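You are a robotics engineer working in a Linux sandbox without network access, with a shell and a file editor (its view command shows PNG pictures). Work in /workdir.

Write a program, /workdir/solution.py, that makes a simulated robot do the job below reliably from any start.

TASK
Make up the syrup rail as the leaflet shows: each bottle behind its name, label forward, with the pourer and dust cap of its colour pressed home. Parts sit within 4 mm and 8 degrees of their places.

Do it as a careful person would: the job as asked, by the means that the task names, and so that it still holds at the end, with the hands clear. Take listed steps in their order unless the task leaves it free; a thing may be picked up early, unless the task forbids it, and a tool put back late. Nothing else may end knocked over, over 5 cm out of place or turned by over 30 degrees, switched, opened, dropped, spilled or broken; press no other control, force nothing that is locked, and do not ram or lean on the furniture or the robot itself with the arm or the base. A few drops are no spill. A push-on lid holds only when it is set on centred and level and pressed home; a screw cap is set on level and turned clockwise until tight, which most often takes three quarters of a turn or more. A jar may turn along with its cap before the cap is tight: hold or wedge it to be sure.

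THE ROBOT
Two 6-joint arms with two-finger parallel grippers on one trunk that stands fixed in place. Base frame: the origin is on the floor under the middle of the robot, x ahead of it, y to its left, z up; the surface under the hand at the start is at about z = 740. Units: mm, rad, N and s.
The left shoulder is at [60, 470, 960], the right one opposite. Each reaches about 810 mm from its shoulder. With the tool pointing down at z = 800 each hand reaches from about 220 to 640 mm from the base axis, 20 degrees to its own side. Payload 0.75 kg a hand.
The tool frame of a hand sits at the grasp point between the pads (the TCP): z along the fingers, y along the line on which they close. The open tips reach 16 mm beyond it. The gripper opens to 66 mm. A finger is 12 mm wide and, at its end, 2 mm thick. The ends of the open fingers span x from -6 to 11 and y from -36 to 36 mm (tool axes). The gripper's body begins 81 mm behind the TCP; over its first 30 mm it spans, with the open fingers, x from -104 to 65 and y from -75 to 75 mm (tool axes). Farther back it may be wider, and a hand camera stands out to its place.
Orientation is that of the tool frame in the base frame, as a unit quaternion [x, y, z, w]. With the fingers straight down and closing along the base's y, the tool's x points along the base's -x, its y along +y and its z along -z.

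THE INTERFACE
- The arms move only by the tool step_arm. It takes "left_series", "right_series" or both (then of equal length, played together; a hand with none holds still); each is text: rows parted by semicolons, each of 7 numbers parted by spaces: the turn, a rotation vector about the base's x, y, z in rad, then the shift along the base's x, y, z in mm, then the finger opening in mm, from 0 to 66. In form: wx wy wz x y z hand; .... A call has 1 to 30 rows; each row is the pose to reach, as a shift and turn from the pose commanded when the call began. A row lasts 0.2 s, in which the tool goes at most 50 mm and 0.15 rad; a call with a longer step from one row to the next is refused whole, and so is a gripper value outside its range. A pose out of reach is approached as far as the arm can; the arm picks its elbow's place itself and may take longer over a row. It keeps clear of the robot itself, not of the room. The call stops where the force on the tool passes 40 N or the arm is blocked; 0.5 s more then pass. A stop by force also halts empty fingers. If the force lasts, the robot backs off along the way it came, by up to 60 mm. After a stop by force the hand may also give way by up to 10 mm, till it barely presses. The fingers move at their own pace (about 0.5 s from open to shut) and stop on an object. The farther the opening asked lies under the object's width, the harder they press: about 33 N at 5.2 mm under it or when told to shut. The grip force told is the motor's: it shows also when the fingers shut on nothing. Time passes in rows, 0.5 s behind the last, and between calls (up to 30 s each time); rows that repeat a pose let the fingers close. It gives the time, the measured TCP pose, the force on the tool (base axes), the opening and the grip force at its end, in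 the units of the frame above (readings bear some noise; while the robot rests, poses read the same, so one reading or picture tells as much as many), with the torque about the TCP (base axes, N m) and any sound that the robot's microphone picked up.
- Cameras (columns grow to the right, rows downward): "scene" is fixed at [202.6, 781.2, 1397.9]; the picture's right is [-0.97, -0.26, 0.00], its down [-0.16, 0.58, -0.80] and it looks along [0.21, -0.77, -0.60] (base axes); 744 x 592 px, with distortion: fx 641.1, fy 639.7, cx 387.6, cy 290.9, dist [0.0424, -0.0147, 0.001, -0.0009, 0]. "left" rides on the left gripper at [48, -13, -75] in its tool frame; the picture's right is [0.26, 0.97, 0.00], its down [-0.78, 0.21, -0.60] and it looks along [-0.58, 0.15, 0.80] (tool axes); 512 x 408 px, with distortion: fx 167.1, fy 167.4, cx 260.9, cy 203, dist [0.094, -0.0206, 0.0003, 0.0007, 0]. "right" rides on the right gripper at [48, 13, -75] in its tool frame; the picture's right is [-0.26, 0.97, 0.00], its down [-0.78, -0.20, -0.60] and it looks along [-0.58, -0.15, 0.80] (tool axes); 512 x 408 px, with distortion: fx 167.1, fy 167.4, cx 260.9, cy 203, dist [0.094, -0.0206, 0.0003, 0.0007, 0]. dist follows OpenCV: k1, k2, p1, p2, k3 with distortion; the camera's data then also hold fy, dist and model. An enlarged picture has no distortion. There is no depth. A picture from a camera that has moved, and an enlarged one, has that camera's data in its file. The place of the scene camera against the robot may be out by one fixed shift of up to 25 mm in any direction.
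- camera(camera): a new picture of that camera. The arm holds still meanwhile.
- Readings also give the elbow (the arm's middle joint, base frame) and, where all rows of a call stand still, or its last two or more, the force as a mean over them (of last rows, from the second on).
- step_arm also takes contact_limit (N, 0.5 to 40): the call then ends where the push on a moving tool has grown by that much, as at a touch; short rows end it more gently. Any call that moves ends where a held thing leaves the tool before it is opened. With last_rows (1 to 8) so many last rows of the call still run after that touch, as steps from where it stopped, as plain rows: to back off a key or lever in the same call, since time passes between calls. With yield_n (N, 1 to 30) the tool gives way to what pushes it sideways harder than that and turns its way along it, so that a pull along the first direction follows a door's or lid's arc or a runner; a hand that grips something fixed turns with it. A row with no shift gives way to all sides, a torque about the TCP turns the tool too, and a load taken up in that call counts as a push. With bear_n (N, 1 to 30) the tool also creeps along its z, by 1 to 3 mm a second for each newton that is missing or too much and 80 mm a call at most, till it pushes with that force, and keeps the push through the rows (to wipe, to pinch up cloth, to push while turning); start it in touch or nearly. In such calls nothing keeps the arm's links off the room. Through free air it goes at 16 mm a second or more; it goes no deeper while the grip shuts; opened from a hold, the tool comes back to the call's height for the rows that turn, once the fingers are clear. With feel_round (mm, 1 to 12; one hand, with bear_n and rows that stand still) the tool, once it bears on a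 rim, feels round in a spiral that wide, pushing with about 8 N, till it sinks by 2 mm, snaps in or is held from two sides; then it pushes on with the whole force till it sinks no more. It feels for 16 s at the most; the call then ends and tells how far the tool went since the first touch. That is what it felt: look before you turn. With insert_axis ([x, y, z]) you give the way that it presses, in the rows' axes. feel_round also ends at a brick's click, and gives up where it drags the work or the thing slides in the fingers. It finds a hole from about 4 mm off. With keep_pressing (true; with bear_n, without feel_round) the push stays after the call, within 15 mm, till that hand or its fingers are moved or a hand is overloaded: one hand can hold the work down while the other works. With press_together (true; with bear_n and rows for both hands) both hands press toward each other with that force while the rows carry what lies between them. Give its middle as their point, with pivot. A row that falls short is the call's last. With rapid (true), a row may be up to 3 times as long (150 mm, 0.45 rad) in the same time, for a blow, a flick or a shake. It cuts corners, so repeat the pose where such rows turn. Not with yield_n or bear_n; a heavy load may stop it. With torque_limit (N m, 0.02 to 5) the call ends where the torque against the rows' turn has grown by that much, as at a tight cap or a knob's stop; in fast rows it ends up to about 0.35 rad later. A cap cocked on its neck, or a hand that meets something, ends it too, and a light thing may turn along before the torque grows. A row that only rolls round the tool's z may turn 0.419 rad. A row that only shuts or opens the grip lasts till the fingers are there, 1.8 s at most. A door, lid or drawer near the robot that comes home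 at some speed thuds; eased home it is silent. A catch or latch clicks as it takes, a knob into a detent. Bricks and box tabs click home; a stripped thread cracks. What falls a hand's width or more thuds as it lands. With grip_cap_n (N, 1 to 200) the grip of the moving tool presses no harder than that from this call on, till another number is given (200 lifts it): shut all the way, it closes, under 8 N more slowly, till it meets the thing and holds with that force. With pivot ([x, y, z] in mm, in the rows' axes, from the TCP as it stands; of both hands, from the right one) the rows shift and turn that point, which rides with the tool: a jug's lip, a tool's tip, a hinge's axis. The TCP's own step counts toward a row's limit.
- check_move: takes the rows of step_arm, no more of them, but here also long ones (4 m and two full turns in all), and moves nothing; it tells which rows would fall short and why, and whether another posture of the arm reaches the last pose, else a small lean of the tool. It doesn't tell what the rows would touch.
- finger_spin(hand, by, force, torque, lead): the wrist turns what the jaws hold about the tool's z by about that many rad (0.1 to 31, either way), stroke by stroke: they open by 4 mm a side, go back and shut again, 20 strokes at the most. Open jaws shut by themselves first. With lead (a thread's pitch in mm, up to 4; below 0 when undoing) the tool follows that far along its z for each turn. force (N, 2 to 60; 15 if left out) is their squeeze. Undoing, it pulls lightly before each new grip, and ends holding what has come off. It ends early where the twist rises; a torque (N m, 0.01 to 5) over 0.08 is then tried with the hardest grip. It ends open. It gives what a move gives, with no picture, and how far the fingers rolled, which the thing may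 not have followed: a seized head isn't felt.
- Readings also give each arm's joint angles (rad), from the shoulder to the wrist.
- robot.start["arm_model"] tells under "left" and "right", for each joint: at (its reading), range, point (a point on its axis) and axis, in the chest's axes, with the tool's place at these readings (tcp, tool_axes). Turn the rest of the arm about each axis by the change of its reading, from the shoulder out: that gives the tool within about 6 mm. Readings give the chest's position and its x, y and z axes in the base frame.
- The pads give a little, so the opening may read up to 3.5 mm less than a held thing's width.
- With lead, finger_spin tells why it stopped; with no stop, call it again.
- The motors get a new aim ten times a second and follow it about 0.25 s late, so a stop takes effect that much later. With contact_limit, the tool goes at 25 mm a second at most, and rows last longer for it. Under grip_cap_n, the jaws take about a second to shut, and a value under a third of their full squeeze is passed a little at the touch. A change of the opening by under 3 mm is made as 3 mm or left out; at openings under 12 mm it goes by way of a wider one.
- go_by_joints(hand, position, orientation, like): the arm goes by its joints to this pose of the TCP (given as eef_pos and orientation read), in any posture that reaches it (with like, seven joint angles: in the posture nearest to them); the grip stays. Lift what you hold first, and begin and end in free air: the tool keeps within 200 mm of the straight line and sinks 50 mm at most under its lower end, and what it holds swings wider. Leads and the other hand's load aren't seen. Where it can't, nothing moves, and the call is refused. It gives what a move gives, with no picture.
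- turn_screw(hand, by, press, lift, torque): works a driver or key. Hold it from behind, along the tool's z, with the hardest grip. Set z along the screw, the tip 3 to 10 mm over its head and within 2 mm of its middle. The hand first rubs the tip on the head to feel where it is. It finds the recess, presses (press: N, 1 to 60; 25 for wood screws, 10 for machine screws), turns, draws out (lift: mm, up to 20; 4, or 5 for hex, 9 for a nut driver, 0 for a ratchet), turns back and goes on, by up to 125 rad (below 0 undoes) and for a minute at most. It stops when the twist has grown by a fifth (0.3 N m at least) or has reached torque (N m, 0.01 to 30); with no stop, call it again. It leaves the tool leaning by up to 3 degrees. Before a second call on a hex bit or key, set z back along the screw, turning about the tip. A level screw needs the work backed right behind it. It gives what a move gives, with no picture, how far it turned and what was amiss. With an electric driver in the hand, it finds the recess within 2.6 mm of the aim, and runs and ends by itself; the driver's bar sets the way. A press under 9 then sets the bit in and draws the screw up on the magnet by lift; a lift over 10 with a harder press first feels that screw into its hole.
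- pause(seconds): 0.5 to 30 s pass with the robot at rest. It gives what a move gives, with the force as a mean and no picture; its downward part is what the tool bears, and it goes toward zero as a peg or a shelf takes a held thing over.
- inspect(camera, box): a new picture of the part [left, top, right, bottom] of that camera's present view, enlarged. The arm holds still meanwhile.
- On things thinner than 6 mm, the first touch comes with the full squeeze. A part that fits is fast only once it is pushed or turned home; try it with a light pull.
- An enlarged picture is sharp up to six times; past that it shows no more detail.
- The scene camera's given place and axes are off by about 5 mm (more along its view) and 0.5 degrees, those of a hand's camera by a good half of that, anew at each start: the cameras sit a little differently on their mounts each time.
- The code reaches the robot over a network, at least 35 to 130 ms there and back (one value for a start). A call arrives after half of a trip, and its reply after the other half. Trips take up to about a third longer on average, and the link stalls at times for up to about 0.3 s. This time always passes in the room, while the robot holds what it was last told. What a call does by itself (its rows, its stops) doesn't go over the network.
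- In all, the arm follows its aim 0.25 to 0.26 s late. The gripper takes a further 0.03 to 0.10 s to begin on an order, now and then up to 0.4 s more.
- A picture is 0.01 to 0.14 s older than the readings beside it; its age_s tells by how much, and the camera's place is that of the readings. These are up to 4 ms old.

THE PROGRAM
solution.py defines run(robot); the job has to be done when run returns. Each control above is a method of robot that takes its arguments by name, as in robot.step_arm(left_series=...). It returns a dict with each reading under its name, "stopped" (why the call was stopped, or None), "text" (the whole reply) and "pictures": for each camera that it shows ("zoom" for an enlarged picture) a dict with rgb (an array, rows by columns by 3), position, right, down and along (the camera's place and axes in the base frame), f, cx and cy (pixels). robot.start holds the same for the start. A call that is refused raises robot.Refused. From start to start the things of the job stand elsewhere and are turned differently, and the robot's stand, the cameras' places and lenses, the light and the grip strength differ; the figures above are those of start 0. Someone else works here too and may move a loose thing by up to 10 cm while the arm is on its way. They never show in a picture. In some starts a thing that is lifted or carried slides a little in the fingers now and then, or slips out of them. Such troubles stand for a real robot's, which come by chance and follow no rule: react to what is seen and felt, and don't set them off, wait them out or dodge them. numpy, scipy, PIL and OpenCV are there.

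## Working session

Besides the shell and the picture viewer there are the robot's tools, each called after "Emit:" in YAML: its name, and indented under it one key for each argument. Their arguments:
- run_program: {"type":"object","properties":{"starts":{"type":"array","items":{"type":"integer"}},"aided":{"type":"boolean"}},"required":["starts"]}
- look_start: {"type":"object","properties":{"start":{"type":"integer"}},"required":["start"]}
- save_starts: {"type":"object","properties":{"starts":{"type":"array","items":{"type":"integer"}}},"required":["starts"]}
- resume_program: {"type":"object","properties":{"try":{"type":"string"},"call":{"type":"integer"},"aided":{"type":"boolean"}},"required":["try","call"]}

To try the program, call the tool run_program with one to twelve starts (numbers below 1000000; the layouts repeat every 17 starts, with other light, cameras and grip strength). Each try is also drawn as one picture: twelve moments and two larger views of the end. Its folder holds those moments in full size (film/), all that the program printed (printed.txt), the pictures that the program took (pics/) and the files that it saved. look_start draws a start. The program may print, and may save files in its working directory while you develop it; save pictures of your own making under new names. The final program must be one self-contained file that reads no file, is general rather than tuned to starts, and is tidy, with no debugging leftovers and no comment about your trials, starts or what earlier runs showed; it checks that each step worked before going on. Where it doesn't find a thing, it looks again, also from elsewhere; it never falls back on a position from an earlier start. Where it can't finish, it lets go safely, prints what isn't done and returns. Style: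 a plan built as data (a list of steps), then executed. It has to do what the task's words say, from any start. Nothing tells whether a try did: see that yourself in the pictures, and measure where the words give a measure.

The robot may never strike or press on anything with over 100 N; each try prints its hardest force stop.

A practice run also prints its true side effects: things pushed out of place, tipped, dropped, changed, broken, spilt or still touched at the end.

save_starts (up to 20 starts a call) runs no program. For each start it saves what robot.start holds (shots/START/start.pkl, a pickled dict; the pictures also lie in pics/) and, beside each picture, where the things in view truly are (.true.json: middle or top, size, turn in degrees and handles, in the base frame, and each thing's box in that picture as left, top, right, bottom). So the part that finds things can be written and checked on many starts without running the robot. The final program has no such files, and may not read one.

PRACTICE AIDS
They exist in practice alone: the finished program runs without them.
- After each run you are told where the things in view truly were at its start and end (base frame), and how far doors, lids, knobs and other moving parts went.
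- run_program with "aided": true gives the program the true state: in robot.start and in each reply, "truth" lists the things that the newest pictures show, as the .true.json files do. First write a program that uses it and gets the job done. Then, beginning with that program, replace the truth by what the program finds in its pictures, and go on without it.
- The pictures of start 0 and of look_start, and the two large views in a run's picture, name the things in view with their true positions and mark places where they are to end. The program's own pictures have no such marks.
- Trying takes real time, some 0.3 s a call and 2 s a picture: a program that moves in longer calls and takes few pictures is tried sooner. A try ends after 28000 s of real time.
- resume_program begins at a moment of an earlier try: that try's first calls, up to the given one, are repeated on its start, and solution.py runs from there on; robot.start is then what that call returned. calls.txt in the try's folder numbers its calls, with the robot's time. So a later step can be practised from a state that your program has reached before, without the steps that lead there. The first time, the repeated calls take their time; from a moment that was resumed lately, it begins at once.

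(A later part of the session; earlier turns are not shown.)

Emit:
run_program:
  starts: [59,52,56,60,63,58,51,53]
  aided: true

```text
start 59: the program ran to its end; ended at 506 s after 241 calls; force stops 0; side effects: none; picture: runs/031_start59/film.png
truly, at the start (base frame, mm): bottle rail middle [516.0, -143.0, 756.0], turned -87.0 degrees; mint bottle middle [523.0, -475.0, 810.0], turned -85.0 degrees; honey bottle middle [688.0, 113.0, 810.0], turned -97.0 degrees; berry bottle middle [616.0, -424.0, 810.0], turned -36.0 degrees; violet bottle middle [567.0, 236.0, 810.0], turned -78.0 degrees; orgeat bottle middle [606.0, 123.0, 810.0], turned -72.0 degrees; green pourer middle [411.0, -398.0, 779.0], turned -84.0 degrees; green dust cap middle [498.0, 109.0, 748.0], turned 45.0 degrees; yellow pourer middle [396.0, -248.0, 779.0], turned -84.0 degrees; yellow dust cap middle [466.0, 184.0, 748.0], turned 33.0 degrees; red pourer middle [416.0, -447.0, 779.0], turned -84.0 degrees; red dust cap middle [375.0, -72.0, 756.0], turned -78.0 degrees; purple pourer middle [401.0, -298.0, 779.0], turned -84.0 degrees; purple dust cap middle [437.0, 105.0, 756.0], turned -79.0 degrees; blue pourer middle [406.0, -348.0, 779.0], turned -84.0 degrees; blue dust cap middle [433.0, -127.0, 756.0], turned -71.0 degrees
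truly, at the end (base frame, mm): bottle rail middle [516.0, -143.0, 756.0], turned -87.0 degrees; mint bottle middle [524.0, -475.0, 810.0], turned -84.0 degrees; honey bottle middle [688.0, 113.0, 810.0], turned -97.0 degrees; berry bottle middle [616.0, -424.0, 810.0], turned -36.0 degrees; violet bottle middle [567.0, 236.0, 810.0], turned -78.0 degrees; orgeat bottle middle [445.0, -16.0, 810.0], turned 12.0 degrees; green pourer middle [411.0, -398.0, 779.0], turned -84.0 degrees; green dust cap middle [498.0, 109.0, 748.0], turned 45.0 degrees; yellow pourer middle [396.0, -248.0, 779.0], turned -84.0 degrees; yellow dust cap middle [466.0, 184.0, 748.0], turned 33.0 degrees; red pourer middle [416.0, -447.0, 779.0], turned -84.0 degrees; red dust cap middle [375.0, -72.0, 756.0], turned -78.0 degrees; purple pourer middle [401.0, -298.0, 779.0], turned -84.0 degrees; purple dust cap middle [437.0, 105.0, 756.0], turned -79.0 degrees; blue pourer middle [406.0, -348.0, 779.0], turned -84.0 degrees; blue dust cap middle [433.0, -127.0, 756.0], turned -71.0 degrees
Done: find the rail and measure the arms
Trouble: dropped.
Trouble: the orgeat bottle is not where it was.
Trying another place, because no clear way was found.
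Trying another place, because no clear way was found.
Trying another place, because no clear way was found.
Trouble: no place was found for the orgeat bottle.
Trouble: no clear way was found.
Trouble: no clear way was found.
Trouble: no clear way was found.
Trouble: no clear way was found.
Trouble: no clear way was found.
Trouble: no clear way was found.
Trouble: no clear way was found.
Trouble: no clear way was found.
Trouble: no clear way was found.
Trouble: no clear way was found.
Trouble: no clear way was found.
Trouble: no clear way was found.
Trouble: no clear way was found.
Trouble: no clear way was found.
Trouble: no clear way was found.
Trouble: no clear way was found.
Trouble: no clear way was found.
Trouble: no clear way was found.
Trouble: no clear way was found.
Trouble: no clear way was found.
Trouble: no clear way was found.
Trouble: no clear way was found.
Trouble: no clear way was found.
Trouble: no clear way was found.
Trouble: no clear way was found.
Trouble: no clear way was found.
Trouble: no clear way was found.
Trouble: no clear way was found.
Trouble: no clear way was found.
Not done: stand each bottle behind its name; press the pourers into the bottles; press the dust caps onto the pourers; look the rail over
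Not in place: mint bottle, green pourer, green dust cap, honey bottle, yellow pourer, yellow dust cap, berry bottle, red pourer, red dust cap, violet bottle, purple pourer, purple dust cap, orgeat bottle, blue pourer, blue dust cap

start 52: the program ran to its end; ended at 2094 s after 996 calls; force stops 0; side effects: none; picture: runs/031_start52/film.png
truly, at the start (base frame, mm): bottle rail middle [572.0, -42.0, 756.0], turned -76.0 degrees; mint bottle middle [664.0, -423.0, 810.0], turned -43.0 degrees; honey bottle middle [693.0, 209.0, 810.0], turned -144.0 degrees; berry bottle middle [529.0, -310.0, 810.0], turned -130.0 degrees; violet bottle middle [582.0, 288.0, 810.0], turned -111.0 degrees; orgeat bottle middle [575.0, 205.0, 810.0], turned -91.0 degrees; green pourer middle [407.0, -295.0, 779.0], turned -90.0 degrees; green dust cap middle [517.0, 198.0, 756.0], turned -67.0 degrees; yellow pourer middle [404.0, -69.0, 753.0], turned -132.0 degrees; yellow dust cap middle [470.0, 307.0, 756.0], turned -63.0 degrees; red pourer middle [407.0, -345.0, 779.0], turned -90.0 degrees; red dust cap middle [380.0, 12.0, 748.0], turned -156.0 degrees; purple pourer middle [406.0, -195.0, 779.0], turned -90.0 degrees; purple dust cap middle [446.0, 239.0, 756.0], turned -89.0 degrees; blue pourer middle [407.0, -245.0, 779.0], turned -90.0 degrees; blue dust cap middle [436.0, 110.0, 756.0], turned -111.0 degrees
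truly, at the end (base frame, mm): bottle rail middle [572.0, -42.0, 756.0], turned -76.0 degrees; mint bottle middle [536.0, 101.0, 820.0], turned -77.0 degrees; honey bottle middle [555.0, 30.0, 820.0], turned -76.0 degrees; berry bottle middle [572.0, -41.0, 820.0], turned -74.0 degrees; violet bottle middle [591.0, -114.0, 820.0], turned -76.0 degrees; orgeat bottle middle [609.0, -185.0, 820.0], turned -77.0 degrees; green pourer middle [536.0, 101.0, 904.0], turned 30.0 degrees; green dust cap middle [517.0, 198.0, 756.0], turned -67.0 degrees; yellow pourer middle [555.0, 30.0, 904.0], turned -152.0 degrees; yellow dust cap middle [470.0, 307.0, 756.0], turned -63.0 degrees; red pourer middle [572.0, -41.0, 904.0], turned 135.0 degrees; red dust cap middle [380.0, 12.0, 748.0], turned -156.0 degrees; purple pourer middle [591.0, -114.0, 905.0], turned -101.0 degrees; purple dust cap middle [446.0, 239.0, 756.0], turned -89.0 degrees; blue pourer middle [609.0, -185.0, 904.0], turned 27.0 degrees; blue dust cap middle [436.0, 110.0, 756.0], turned -111.0 degrees
Done: find the rail and measure the arms
Trouble: dropped.
Trouble: no way was found to take the mint bottle.
Trouble: no way was found to take the mint bottle.
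Trouble: no way was found to take the mint bottle.
Done: stand each bottle behind its name
Trouble: the purple pourer is not where it was.
Trouble: dropped.
Giving up: a pourer could not be found, reached or seated.
Not done: press the pourers into the bottles; press the dust caps onto the pourers; look the rail over
Not in place: green dust cap, yellow dust cap, red dust cap, purple pourer, purple dust cap, blue dust cap

start 56: the program ran to its end; ended at 2044 s after 1022 calls; force stops 0; side effects: none; picture: runs/031_start56/film.png
truly, at the start (base frame, mm): bottle rail middle [486.0, 63.0, 756.0], turned -93.0 degrees; mint bottle middle [476.0, -306.0, 810.0], turned 14.0 degrees; honey bottle middle [588.0, 360.0, 810.0], turned -153.0 degrees; berry bottle middle [653.0, -214.0, 810.0], turned -146.0 degrees; violet bottle middle [396.0, 436.0, 810.0], turned -63.0 degrees; orgeat bottle middle [509.0, 308.0, 810.0], turned -96.0 degrees; green pourer middle [377.0, -76.0, 779.0], turned -90.0 degrees; green dust cap middle [411.0, 342.0, 748.0], turned -172.0 degrees; yellow pourer middle [378.0, 74.0, 779.0], turned -90.0 degrees; yellow dust cap middle [477.0, 394.0, 748.0], turned 28.0 degrees; red pourer middle [377.0, -126.0, 779.0], turned -90.0 degrees; red dust cap middle [348.0, 150.0, 756.0], turned -91.0 degrees; purple pourer middle [378.0, 24.0, 779.0], turned -90.0 degrees; purple dust cap middle [339.0, 288.0, 756.0], turned -118.0 degrees; blue pourer middle [378.0, -26.0, 779.0], turned -90.0 degrees; blue dust cap middle [406.0, 248.0, 748.0], turned -58.0 degrees
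truly, at the end (base frame, mm): bottle rail middle [490.0, 64.0, 756.0], turned -94.0 degrees; mint bottle middle [501.0, 210.0, 820.0], turned -98.0 degrees; honey bottle middle [496.0, 137.0, 820.0], turned -90.0 degrees; berry bottle middle [490.0, 63.0, 820.0], turned -93.0 degrees; violet bottle middle [485.0, -11.0, 820.0], turned -95.0 degrees; orgeat bottle middle [480.0, -83.0, 820.0], turned -96.0 degrees; green pourer middle [501.0, 210.0, 904.0], turned -75.0 degrees; green dust cap middle [411.0, 342.0, 748.0], turned -172.0 degrees; yellow pourer middle [496.0, 137.0, 904.0], turned -61.0 degrees; yellow dust cap middle [477.0, 394.0, 748.0], turned 28.0 degrees; red pourer middle [490.0, 63.0, 904.0], turned -109.0 degrees; red dust cap middle [317.0, 155.0, 756.0], turned -51.0 degrees; purple pourer middle [485.0, -11.0, 905.0], turned -64.0 degrees; purple dust cap middle [339.0, 288.0, 756.0], turned -118.0 degrees; blue pourer middle [480.0, -83.0, 904.0], turned -124.0 degrees; blue dust cap middle [406.0, 248.0, 748.0], turned -58.0 degrees
Done: find the rail and measure the arms
Trouble: the left arm stopped: stopped in row 6 (left hand): the held thing left the tool; the commanded pose is now the measured one.
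Trouble: dropped.
Trouble: this is not where it was: honey bottle.
Trying another place, because the rail is not where it was.
Trying another place, because no clear way was found.
Trying another place, because no clear way was found.
Trying another place, because no clear way was found.
Trouble: no place was found for the honey bottle.
Trying another place, because the orgeat bottle does not go into its place.
Trouble: this is not where it was: red dust cap.
Done: stand each bottle behind its name
Trouble: dropped.
Giving up: a pourer could not be found, reached or seated.
Not done: press the pourers into the bottles; press the dust caps onto the pourers; look the rail over
Not in place: green dust cap, yellow dust cap, red dust cap, purple pourer, purple dust cap, blue dust cap

start 60: the program ran to its end; ended at 871 s after 422 calls; force stops 0; side effects: none; picture: runs/031_start60/film.png
truly, at the start (base frame, mm): bottle rail middle [591.0, -103.0, 756.0], turned -94.0 degrees; mint bottle middle [579.0, -443.0, 810.0], turned 143.0 degrees; honey bottle middle [582.0, 164.0, 810.0], turned -38.0 degrees; berry bottle middle [656.0, -352.0, 810.0], turned -130.0 degrees; violet bottle middle [569.0, 256.0, 810.0], turned 77.0 degrees; orgeat bottle middle [494.0, 80.0, 810.0], turned 171.0 degrees; green pourer middle [445.0, -261.0, 779.0], turned -108.0 degrees; green dust cap middle [459.0, 1.0, 748.0], turned -59.0 degrees; yellow pourer middle [491.0, -118.0, 779.0], turned -108.0 degrees; yellow dust cap middle [457.0, 265.0, 756.0], turned -74.0 degrees; red pourer middle [429.0, -308.0, 779.0], turned -108.0 degrees; red dust cap middle [405.0, -48.0, 748.0], turned -174.0 degrees; purple pourer middle [475.0, -166.0, 779.0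], turned -108.0 degrees; purple dust cap middle [401.0, 190.0, 756.0], turned -102.0 degrees; blue pourer middle [460.0, -213.0, 779.0], turned -108.0 degrees; blue dust cap middle [451.0, -46.0, 756.0], turned -79.0 degrees
truly, at the end (base frame, mm): bottle rail middle [591.0, -103.0, 756.0], turned -94.0 degrees; mint bottle middle [600.0, 46.0, 820.0], turned -92.0 degrees; honey bottle middle [597.0, -28.0, 820.0], turned -94.0 degrees; berry bottle middle [592.0, -102.0, 820.0], turned -93.0 degrees; violet bottle middle [653.0, -177.0, 790.0], turned -88.0 degrees; orgeat bottle middle [582.0, -251.0, 820.0], turned -94.0 degrees; green pourer middle [445.0, -261.0, 779.0], turned -108.0 degrees; green dust cap middle [459.0, 1.0, 748.0], turned -59.0 degrees; yellow pourer middle [491.0, -118.0, 779.0], turned -108.0 degrees; yellow dust cap middle [457.0, 265.0, 756.0], turned -74.0 degrees; red pourer middle [429.0, -308.0, 779.0], turned -108.0 degrees; red dust cap middle [405.0, -48.0, 748.0], turned -174.0 degrees; purple pourer middle [475.0, -166.0, 779.0], turned -108.0 degrees; purple dust cap middle [401.0, 190.0, 756.0], turned -102.0 degrees; blue pourer middle [460.0, -213.0, 779.0], turned -108.0 degrees; blue dust cap middle [451.0, -46.0, 756.0], turned -79.0 degrees
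Done: find the rail and measure the arms
Trouble: dropped.
Trouble: no way was found to take the violet bottle.
Trouble: no way was found to take the violet bottle.
Trouble: no way was found to take the violet bottle.
Giving up: a bottle could not be found, reached or seated.
Not done: stand each bottle behind its name; press the pourers into the bottles; press the dust caps onto the pourers; look the rail over
Not in place: green pourer, green dust cap, yellow pourer, yellow dust cap, red pourer, red dust cap, violet bottle, purple pourer, purple dust cap, blue pourer, blue dust cap

start 63: the program ran to its end; ended at 1129 s after 468 calls; force stops 0; side effects: none; picture: runs/031_start63/film.png
truly, at the start (base frame, mm): bottle rail middle [534.0, -101.0, 756.0], turned -98.0 degrees; mint bottle middle [601.0, -474.0, 810.0], turned -57.0 degrees; honey bottle middle [564.0, 171.0, 810.0], turned -130.0 degrees; berry bottle middle [588.0, -385.0, 810.0], turned -110.0 degrees; violet bottle middle [411.0, 303.0, 810.0], turned -41.0 degrees; orgeat bottle middle [453.0, 216.0, 810.0], turned 64.0 degrees; green pourer middle [373.0, -342.0, 779.0], turned -76.0 degrees; green dust cap middle [339.0, 96.0, 756.0], turned -97.0 degrees; yellow pourer middle [364.0, -91.0, 753.0], turned 159.0 degrees; yellow dust cap middle [341.0, 198.0, 756.0], turned -117.0 degrees; red pourer middle [385.0, -390.0, 779.0], turned -76.0 degrees; red dust cap middle [429.0, 45.0, 748.0], turned -22.0 degrees; purple pourer middle [350.0, -245.0, 779.0], turned -76.0 degrees; purple dust cap middle [471.0, 123.0, 756.0], turned -75.0 degrees; blue pourer middle [362.0, -293.0, 779.0], turned -76.0 degrees; blue dust cap middle [433.0, -12.0, 748.0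], turned -157.0 degrees
truly, at the end (base frame, mm): bottle rail middle [534.0, -101.0, 756.0], turned -98.0 degrees; mint bottle middle [601.0, -474.0, 810.0], turned -57.0 degrees; honey bottle middle [564.0, 171.0, 810.0], turned -130.0 degrees; berry bottle middle [588.0, -385.0, 810.0], turned -110.0 degrees; violet bottle middle [523.0, -175.0, 820.0], turned -99.0 degrees; orgeat bottle middle [514.0, -248.0, 820.0], turned -100.0 degrees; green pourer middle [373.0, -342.0, 779.0], turned -76.0 degrees; green dust cap middle [339.0, 96.0, 756.0], turned -97.0 degrees; yellow pourer middle [364.0, -91.0, 753.0], turned 159.0 degrees; yellow dust cap middle [341.0, 198.0, 756.0], turned -117.0 degrees; red pourer middle [385.0, -390.0, 779.0], turned -76.0 degrees; red dust cap middle [429.0, 45.0, 748.0], turned -22.0 degrees; purple pourer middle [350.0, -245.0, 779.0], turned -76.0 degrees; purple dust cap middle [471.0, 123.0, 756.0], turned -75.0 degrees; blue pourer middle [362.0, -293.0, 779.0], turned -76.0 degrees; blue dust cap middle [433.0, -12.0, 748.0], turned -157.0 degrees
Done: find the rail and measure the arms
Trouble: dropped.
Trouble: no way was found to take the berry bottle.
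Trouble: no way was found to take the berry bottle.
Trouble: no way was found to take the berry bottle.
Trouble: no way was found to take the berry bottle.
Trouble: no way was found to take the mint bottle.
Trouble: no way was found to take the mint bottle.
Trouble: no way was found to take the mint bottle.
Trouble: no way was found to take the mint bottle.
Trouble: no way was found to take the honey bottle.
Trouble: no way was found to take the honey bottle.
Trouble: no way was found to take the honey bottle.
Trouble: no way was found to take the honey bottle.
Giving up: a bottle could not be found, reached or seated.
Not done: stand each bottle behind its name; press the pourers into the bottles; press the dust caps onto the pourers; look the rail over
Not in place: mint bottle, green pourer, green dust cap, honey bottle, yellow pourer, yellow dust cap, berry bottle, red pourer, red dust cap, violet bottle, purple pourer, purple dust cap, blue pourer, blue dust cap

start 58: the program ran to its end; ended at 1186 s after 476 calls; force stops 0; side effects: none; picture: runs/031_start58/film.png
truly, at the start (base frame, mm): bottle rail middle [522.0, -15.0, 756.0], turned -81.0 degrees; mint bottle middle [478.0, -378.0, 810.0], turned -57.0 degrees; honey bottle middle [565.0, 242.0, 810.0], turned -149.0 degrees; berry bottle middle [696.0, -268.0, 810.0], turned -95.0 degrees; violet bottle middle [552.0, 345.0, 810.0], turned -146.0 degrees; orgeat bottle middle [457.0, 245.0, 810.0], turned -92.0 degrees; green pourer middle [389.0, -295.0, 779.0], turned -92.0 degrees; green dust cap middle [410.0, 163.0, 748.0], turned 6.0 degrees; yellow pourer middle [395.0, -145.0, 779.0], turned -92.0 degrees; yellow dust cap middle [338.0, 250.0, 756.0], turned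 -74.0 degrees; red pourer middle [387.0, -345.0, 779.0], turned -92.0 degrees; red dust cap middle [393.0, -43.0, 748.0], turned -98.0 degrees; purple pourer middle [393.0, -195.0, 779.0], turned -92.0 degrees; purple dust cap middle [395.0, 245.0, 756.0], turned -111.0 degrees; blue pourer middle [391.0, -245.0, 779.0], turned -92.0 degrees; blue dust cap middle [355.0, 4.0, 756.0], turned -75.0 degrees
truly, at the end (base frame, mm): bottle rail middle [522.0, -15.0, 756.0], turned -81.0 degrees; mint bottle middle [512.0, 68.0, 793.0], turned 50.0 degrees; honey bottle middle [565.0, 242.0, 810.0], turned -149.0 degrees; berry bottle middle [696.0, -268.0, 810.0], turned -95.0 degrees; violet bottle middle [552.0, 345.0, 810.0], turned -146.0 degrees; orgeat bottle middle [546.0, -161.0, 820.0], turned -82.0 degrees; green pourer middle [389.0, -295.0, 779.0], turned -92.0 degrees; green dust cap middle [410.0, 163.0, 748.0], turned 6.0 degrees; yellow pourer middle [395.0, -145.0, 779.0], turned -92.0 degrees; yellow dust cap middle [338.0, 250.0, 756.0], turned -74.0 degrees; red pourer middle [387.0, -345.0, 779.0], turned -92.0 degrees; red dust cap middle [393.0, -43.0, 748.0], turned -98.0 degrees; purple pourer middle [393.0, -195.0, 779.0], turned -92.0 degrees; purple dust cap middle [395.0, 245.0, 756.0], turned -111.0 degrees; blue pourer middle [391.0, -245.0, 779.0], turned -92.0 degrees; pourer block middle [391.0, -245.0, 749.0], turned -92.0 degrees
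Done: find the rail and measure the arms
Trouble: dropped.
Trouble: no way was found to take the violet bottle.
Trouble: no way was found to take the violet bottle.
Trouble: no way was found to take the violet bottle.
Trouble: no way was found to take the violet bottle.
Trouble: no way was found to take the honey bottle.
Trouble: no way was found to take the honey bottle.
Trouble: no way was found to take the honey bottle.
Trouble: no way was found to take the honey bottle.
Trouble: no way was found to take the berry bottle.
Trouble: no way was found to take the berry bottle.
Trouble: no way was found to take the berry bottle.
Trouble: no way was found to take the berry bottle.
Giving up: a bottle could not be found, reached or seated.
Not done: stand each bottle behind its name; press the pourers into the bottles; press the dust caps onto the pourers; look the rail over
Not in place: mint bottle, green pourer, green dust cap, honey bottle, yellow pourer, yellow dust cap, berry bottle, red pourer, red dust cap, violet bottle, purple pourer, purple dust cap, blue pourer, blue dust cap

start 51: the program ran to its end; ended at 999 s after 417 calls; force stops 0; side effects: none; picture: runs/031_start51/film.png
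truly, at the start (base frame, mm): bottle rail middle [503.0, 85.0, 756.0], turned -95.0 degrees; mint bottle middle [489.0, -303.0, 810.0], turned 22.0 degrees; honey bottle middle [581.0, 351.0, 810.0], turned -153.0 degrees; berry bottle middle [626.0, -230.0, 810.0], turned -98.0 degrees; violet bottle middle [474.0, 462.0, 810.0], turned -86.0 degrees; orgeat bottle middle [454.0, 326.0, 810.0], turned 103.0 degrees; green pourer middle [340.0, -170.0, 779.0], turned -91.0 degrees; green dust cap middle [366.0, 260.0, 756.0], turned -95.0 degrees; yellow pourer middle [343.0, -20.0, 779.0], turned -91.0 degrees; yellow dust cap middle [325.0, 330.0, 756.0], turned -94.0 degrees; red pourer middle [339.0, -220.0, 779.0], turned -91.0 degrees; red dust cap middle [390.0, 52.0, 748.0], turned 13.0 degrees; purple pourer middle [342.0, -70.0, 779.0], turned -91.0 degrees; purple dust cap middle [383.0, 298.0, 756.0], turned -94.0 degrees; blue pourer middle [341.0, -120.0, 779.0], turned -91.0 degrees; blue dust cap middle [344.0, 200.0, 756.0], turned -88.0 degrees
truly, at the end (base frame, mm): bottle rail middle [503.0, 85.0, 756.0], turned -95.0 degrees; mint bottle middle [508.0, 175.0, 797.0], turned 174.0 degrees; honey bottle middle [581.0, 351.0, 810.0], turned -153.0 degrees; berry bottle middle [626.0, -230.0, 810.0], turned -98.0 degrees; violet bottle middle [474.0, 462.0, 810.0], turned -86.0 degrees; orgeat bottle middle [454.0, 326.0, 810.0], turned 103.0 degrees; green pourer middle [340.0, -170.0, 779.0], turned -91.0 degrees; green dust cap middle [366.0, 260.0, 756.0], turned -95.0 degrees; yellow dust cap middle [325.0, 330.0, 756.0], turned -94.0 degrees; red pourer middle [339.0, -220.0, 779.0], turned -91.0 degrees; red dust cap middle [390.0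, 52.0, 748.0], turned 13.0 degrees; purple pourer middle [342.0, -70.0, 779.0], turned -91.0 degrees; purple dust cap middle [383.0, 298.0, 756.0], turned -94.0 degrees; blue pourer middle [341.0, -120.0, 779.0], turned -91.0 degrees; blue dust cap middle [344.0, 200.0, 756.0], turned -88.0 degrees; rail leaflet middle [750.0, 126.0, 873.0], turned -94.0 degrees
Done: find the rail and measure the arms
Trouble: dropped.
Trouble: no way was found to take the honey bottle.
Trouble: no way was found to take the honey bottle.
Trouble: no way was found to take the honey bottle.
Trouble: no way was found to take the honey bottle.
Trouble: no way was found to take the berry bottle.
Trouble: no way was found to take the berry bottle.
Trouble: no way was found to take the berry bottle.
Trouble: no way was found to take the berry bottle.
Trouble: no way was found to take the orgeat bottle.
^^^^^^^
  File "solution.py", line 2020, in seat_all
    self.bench.locate()
    ~~~~~~~~~~~~~~~~~^^
  File "solution.py", line 1482, in locate
    self.find_bottles(views)
    ~~~~~~~~~~~~~~~~~^^^^^^^
  File "solution.py", line 1567, in find_bottles
    self.name_bottle(guess, fits, [other for other, _ in found[k + 1:]])
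    ~~~~~~~~~~~~~~~~^^^^^^^^^^^^^^^^^^^^^^^^^^^^^^^^^^^^^^^^^^^^^^^^^^^^
  File "solution.py", line 1591, in name_bottle
    fits = fits + [fit] * (fit.match > 0.5)
                  ~~~~~~^~~~~~~~~~~~~~~~~~~
TypeError: can't multiply sequence by non-int of type 'numpy.bool'

start 53: the program ran to its end; ended at 1144 s after 466 calls; force stops 0; side effects: none; picture: runs/031_start53/film.png
truly, at the start (base frame, mm): bottle rail middle [538.0, -28.0, 756.0], turned -85.0 degrees; mint bottle middle [454.0, -421.0, 810.0], turned -11.0 degrees; honey bottle middle [595.0, 218.0, 810.0], turned -39.0 degrees; berry bottle middle [672.0, -301.0, 810.0], turned -125.0 degrees; violet bottle middle [433.0, 332.0, 810.0], turned -90.0 degrees; orgeat bottle middle [501.0, 254.0, 810.0], turned -4.0 degrees; green pourer middle [389.0, -235.0, 779.0], turned -95.0 degrees; green dust cap middle [449.0, 80.0, 756.0], turned -93.0 degrees; yellow pourer middle [402.0, -85.0, 779.0], turned -95.0 degrees; yellow dust cap middle [407.0, 279.0, 756.0], turned -83.0 degrees; red pourer middle [384.0, -284.0, 779.0], turned -95.0 degrees; red dust cap middle [429.0, -3.0, 756.0], turned -89.0 degrees; purple pourer middle [398.0, -135.0, 779.0], turned -95.0 degrees; purple dust cap middle [428.0, 210.0, 748.0], turned -111.0 degrees; blue pourer middle [393.0, -185.0, 779.0], turned -95.0 degrees; blue dust cap middle [438.0, 137.0, 756.0], turned -124.0 degrees
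truly, at the end (base frame, mm): bottle rail middle [538.0, -28.0, 756.0], turned -85.0 degrees; mint bottle middle [525.0, 120.0, 820.0], turned -74.0 degrees; honey bottle middle [595.0, 218.0, 810.0], turned -39.0 degrees; berry bottle middle [672.0, -301.0, 810.0], turned -125.0 degrees; violet bottle middle [433.0, 332.0, 810.0], turned -90.0 degrees; orgeat bottle middle [551.0, -175.0, 820.0], turned -87.0 degrees; green pourer middle [389.0, -235.0, 779.0], turned -95.0 degrees; green dust cap middle [449.0, 80.0, 756.0], turned -93.0 degrees; yellow pourer middle [402.0, -85.0, 779.0], turned -95.0 degrees; yellow dust cap middle [407.0, 279.0, 756.0], turned -83.0 degrees; red pourer middle [384.0, -284.0, 779.0], turned -95.0 degrees; red dust cap middle [429.0, -3.0, 756.0], turned -89.0 degrees; purple pourer middle [398.0, -135.0, 779.0], turned -95.0 degrees; purple dust cap middle [428.0, 210.0, 748.0], turned -111.0 degrees; blue pourer middle [393.0, -185.0, 779.0], turned -95.0 degrees; blue dust cap middle [438.0, 137.0, 756.0], turned -124.0 degrees
Done: find the rail and measure the arms
Trouble: dropped.
Trouble: no way was found to take the violet bottle.
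Trouble: no way was found to take the violet bottle.
Trouble: no way was found to take the violet bottle.
Trouble: no way was found to take the violet bottle.
Trouble: no way was found to take the honey bottle.
Trouble: no way was found to take the honey bottle.
Trouble: no way was found to take the honey bottle.
Trouble: no way was found to take the honey bottle.
Trouble: no way was found to take the berry bottle.
Trouble: no way was found to take the berry bottle.
Trouble: no way was found to take the berry bottle.
Trouble: no way was found to take the berry bottle.
Giving up: a bottle could not be found, reached or seated.
Not done: stand each bottle behind its name; press the pourers into the bottles; press the dust caps onto the pourers; look the rail over
Not in place: mint bottle, green pourer, green dust cap, honey bottle, yellow pourer, yellow dust cap, berry bottle, red pourer, red dust cap, violet bottle, purple pourer, purple dust cap, blue pourer, blue dust cap
```

```bash
cd /workdir; for s in 59 63 53 58 51 60; do echo == $s; dev/lg 031_start$s -v "label|vantage" | grep -A16 DROP | head -18 | cut -c1-100; done
```

```text
== 59
286 DROP orgeatB 
286 FELL ([526.0, -377.0, 779.0], 113) 
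286 TROUBLE dropped 
307 identify orgeatB 0.14 1 #25
307 LEG orgeatB right -1.4 30.1 
316 rest orgeatB 0.52 0.94 [5.7 6.4 18.4] #26
316 TROUBLE the orgeatB is not where it was 
320 again orgeatB 0.33 3 #27
338 identify orgeatB 0.2 1 #28
338 LEG orgeatB right -1.4 31.0 
348 rest orgeatB 0.61 0.9 [11.1 0.3 15.4] #29
351 rest orgeatB 0.73 0.67 [-9.3 -5.9 18.3] #30
364 grip orgeatB right -1.4 47.9 [-0.8 -0.8 -1.] 
366 held orgeatB 0.88 0.59 [0.6 -0.2 2.8] [-3.5 4.6 0.2] #31
366 stop table [624. -138. 765.] 0.0 
371 held orgeatB 0.89 0.64 [0.9 0.1 2.2] [0.4 -0.6 -0.] #32
375 down [-0.7 0.3 2.1] [-17.3 -8.4 -0.7] 
== 63
348 DROP violetB 
348 FELL ([523.0, -175.0, 820.0], 0) 
348 TROUBLE dropped 
428 identify violetB -0.48 2 #35
438 identify violetB -0.39 2 #36
506 identify violetB -0.47 2 #37
514 identify violetB -0.4 2 #38
567 identify violetB -0.43 2 #39
578 identify violetB -0.48 2 #40
578 LEG berryB left 0.5 inf 
578 TROUBLE no way was found to take the berryB 
690 identify violetB -0.48 2 #41
698 identify violetB -0.46 2 #42
763 identify violetB -0.48 2 #43
772 identify violetB -0.44 2 #44
825 identify violetB -0.47 2 #45
834 identify violetB -0.47 2 #46
== 53
370 DROP mintB 
370 FELL ([525.0, 120.0, 820.0], 0) 
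370 TROUBLE dropped 
388 identify mintB -0.47 2 #35
508 identify mintB -0.42 2 #36
521 identify mintB -0.43 2 #37
564 LEG violetB left 0.5 inf 
564 TROUBLE no way was found to take the violetB 
601 identify mintB -0.44 2 #38
722 identify mintB -0.41 2 #39
764 LEG violetB left 0.5 inf 
764 TROUBLE no way was found to take the violetB 
787 identify mintB -0.4 2 #40
801 identify mintB -0.25 2 #41
801 LEG violetB left 0.5 inf 
801 TROUBLE no way was found to take the violetB 
830 identify mintB -0.4 2 #42
== 58
353 DROP mintB 
353 FELL ([512.0, 68.0, 793.0], 96) 
353 TROUBLE dropped 
374 identify mintB -0.47 2 #34
441 identify mintB -0.47 2 #35
510 identify mintB -0.47 2 #36
519 identify mintB -0.45 2 #37
572 identify mintB -0.47 2 #38
582 identify mintB -0.46 2 #39
582 LEG violetB left 0.5 inf 
582 TROUBLE no way was found to take the violetB 
625 identify mintB -0.47 2 #40
633 identify mintB -0.41 2 #41
700 identify mintB -0.47 2 #42
767 identify mintB -0.47 2 #43
776 identify mintB -0.45 2 #44
829 identify mintB -0.48 2 #45
== 51
307 DROP mintB 
307 FELL ([508.0, 175.0, 797.0], 89) 
307 TROUBLE dropped 
327 identify mintB -0.46 2 #27
392 identify mintB -0.47 2 #28
402 identify mintB -0.45 2 #29
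471 identify mintB -0.45 2 #30
482 identify mintB -0.43 2 #31
533 identify mintB -0.47 2 #32
533 LEG honeyB left 0.5 inf 
533 TROUBLE no way was found to take the honeyB 
574 identify mintB -0.46 2 #33
582 identify mintB -0.43 2 #34
648 identify mintB -0.47 2 #35
658 identify mintB -0.42 2 #36
726 identify mintB -0.45 2 #37
735 identify mintB -0.43 2 #38
== 60
361 DROP violetB 
361 FELL ([653.0, -177.0, 790.0], 104) 
361 TROUBLE dropped 
440 identify violetB -0.45 2 #34
451 identify violetB 0.22 2 #35
451 LEG mintB right 0.5 10.6 
481 rest mintB 0.94 1.0 [-3.4 -2.2 1.] #36
482 rest mintB 0.95 1.0 [-0.1 0.4 0.] #37
487 grip mintB right 0.5 24.8 [-0.5 0.3 -1.1] 
488 held mintB 0.96 0.81 [0.3 -0.2 -1.3] [-0.3 -0.3 0.] #38
488 stop table [516. -40. 740.] 1.0 
500 held mintB 0.93 0.81 [0.4 -0. -1.4] [-0. 0.1 0.] #39
504 down [0.9 0.5 0.9] [-7.7 -7.7 -2.9] 
509 rest mintB 0.84 1.0 [0.4 0.2 0.1] #40
509 LEG mintB left 0.75 5.0 
523 rest mintB 0.83 0.91 [-1.6 -1.1 1.5] #41
526 rest mintB 0.75 0.88 [0. 0.5 -0.1] #42
```

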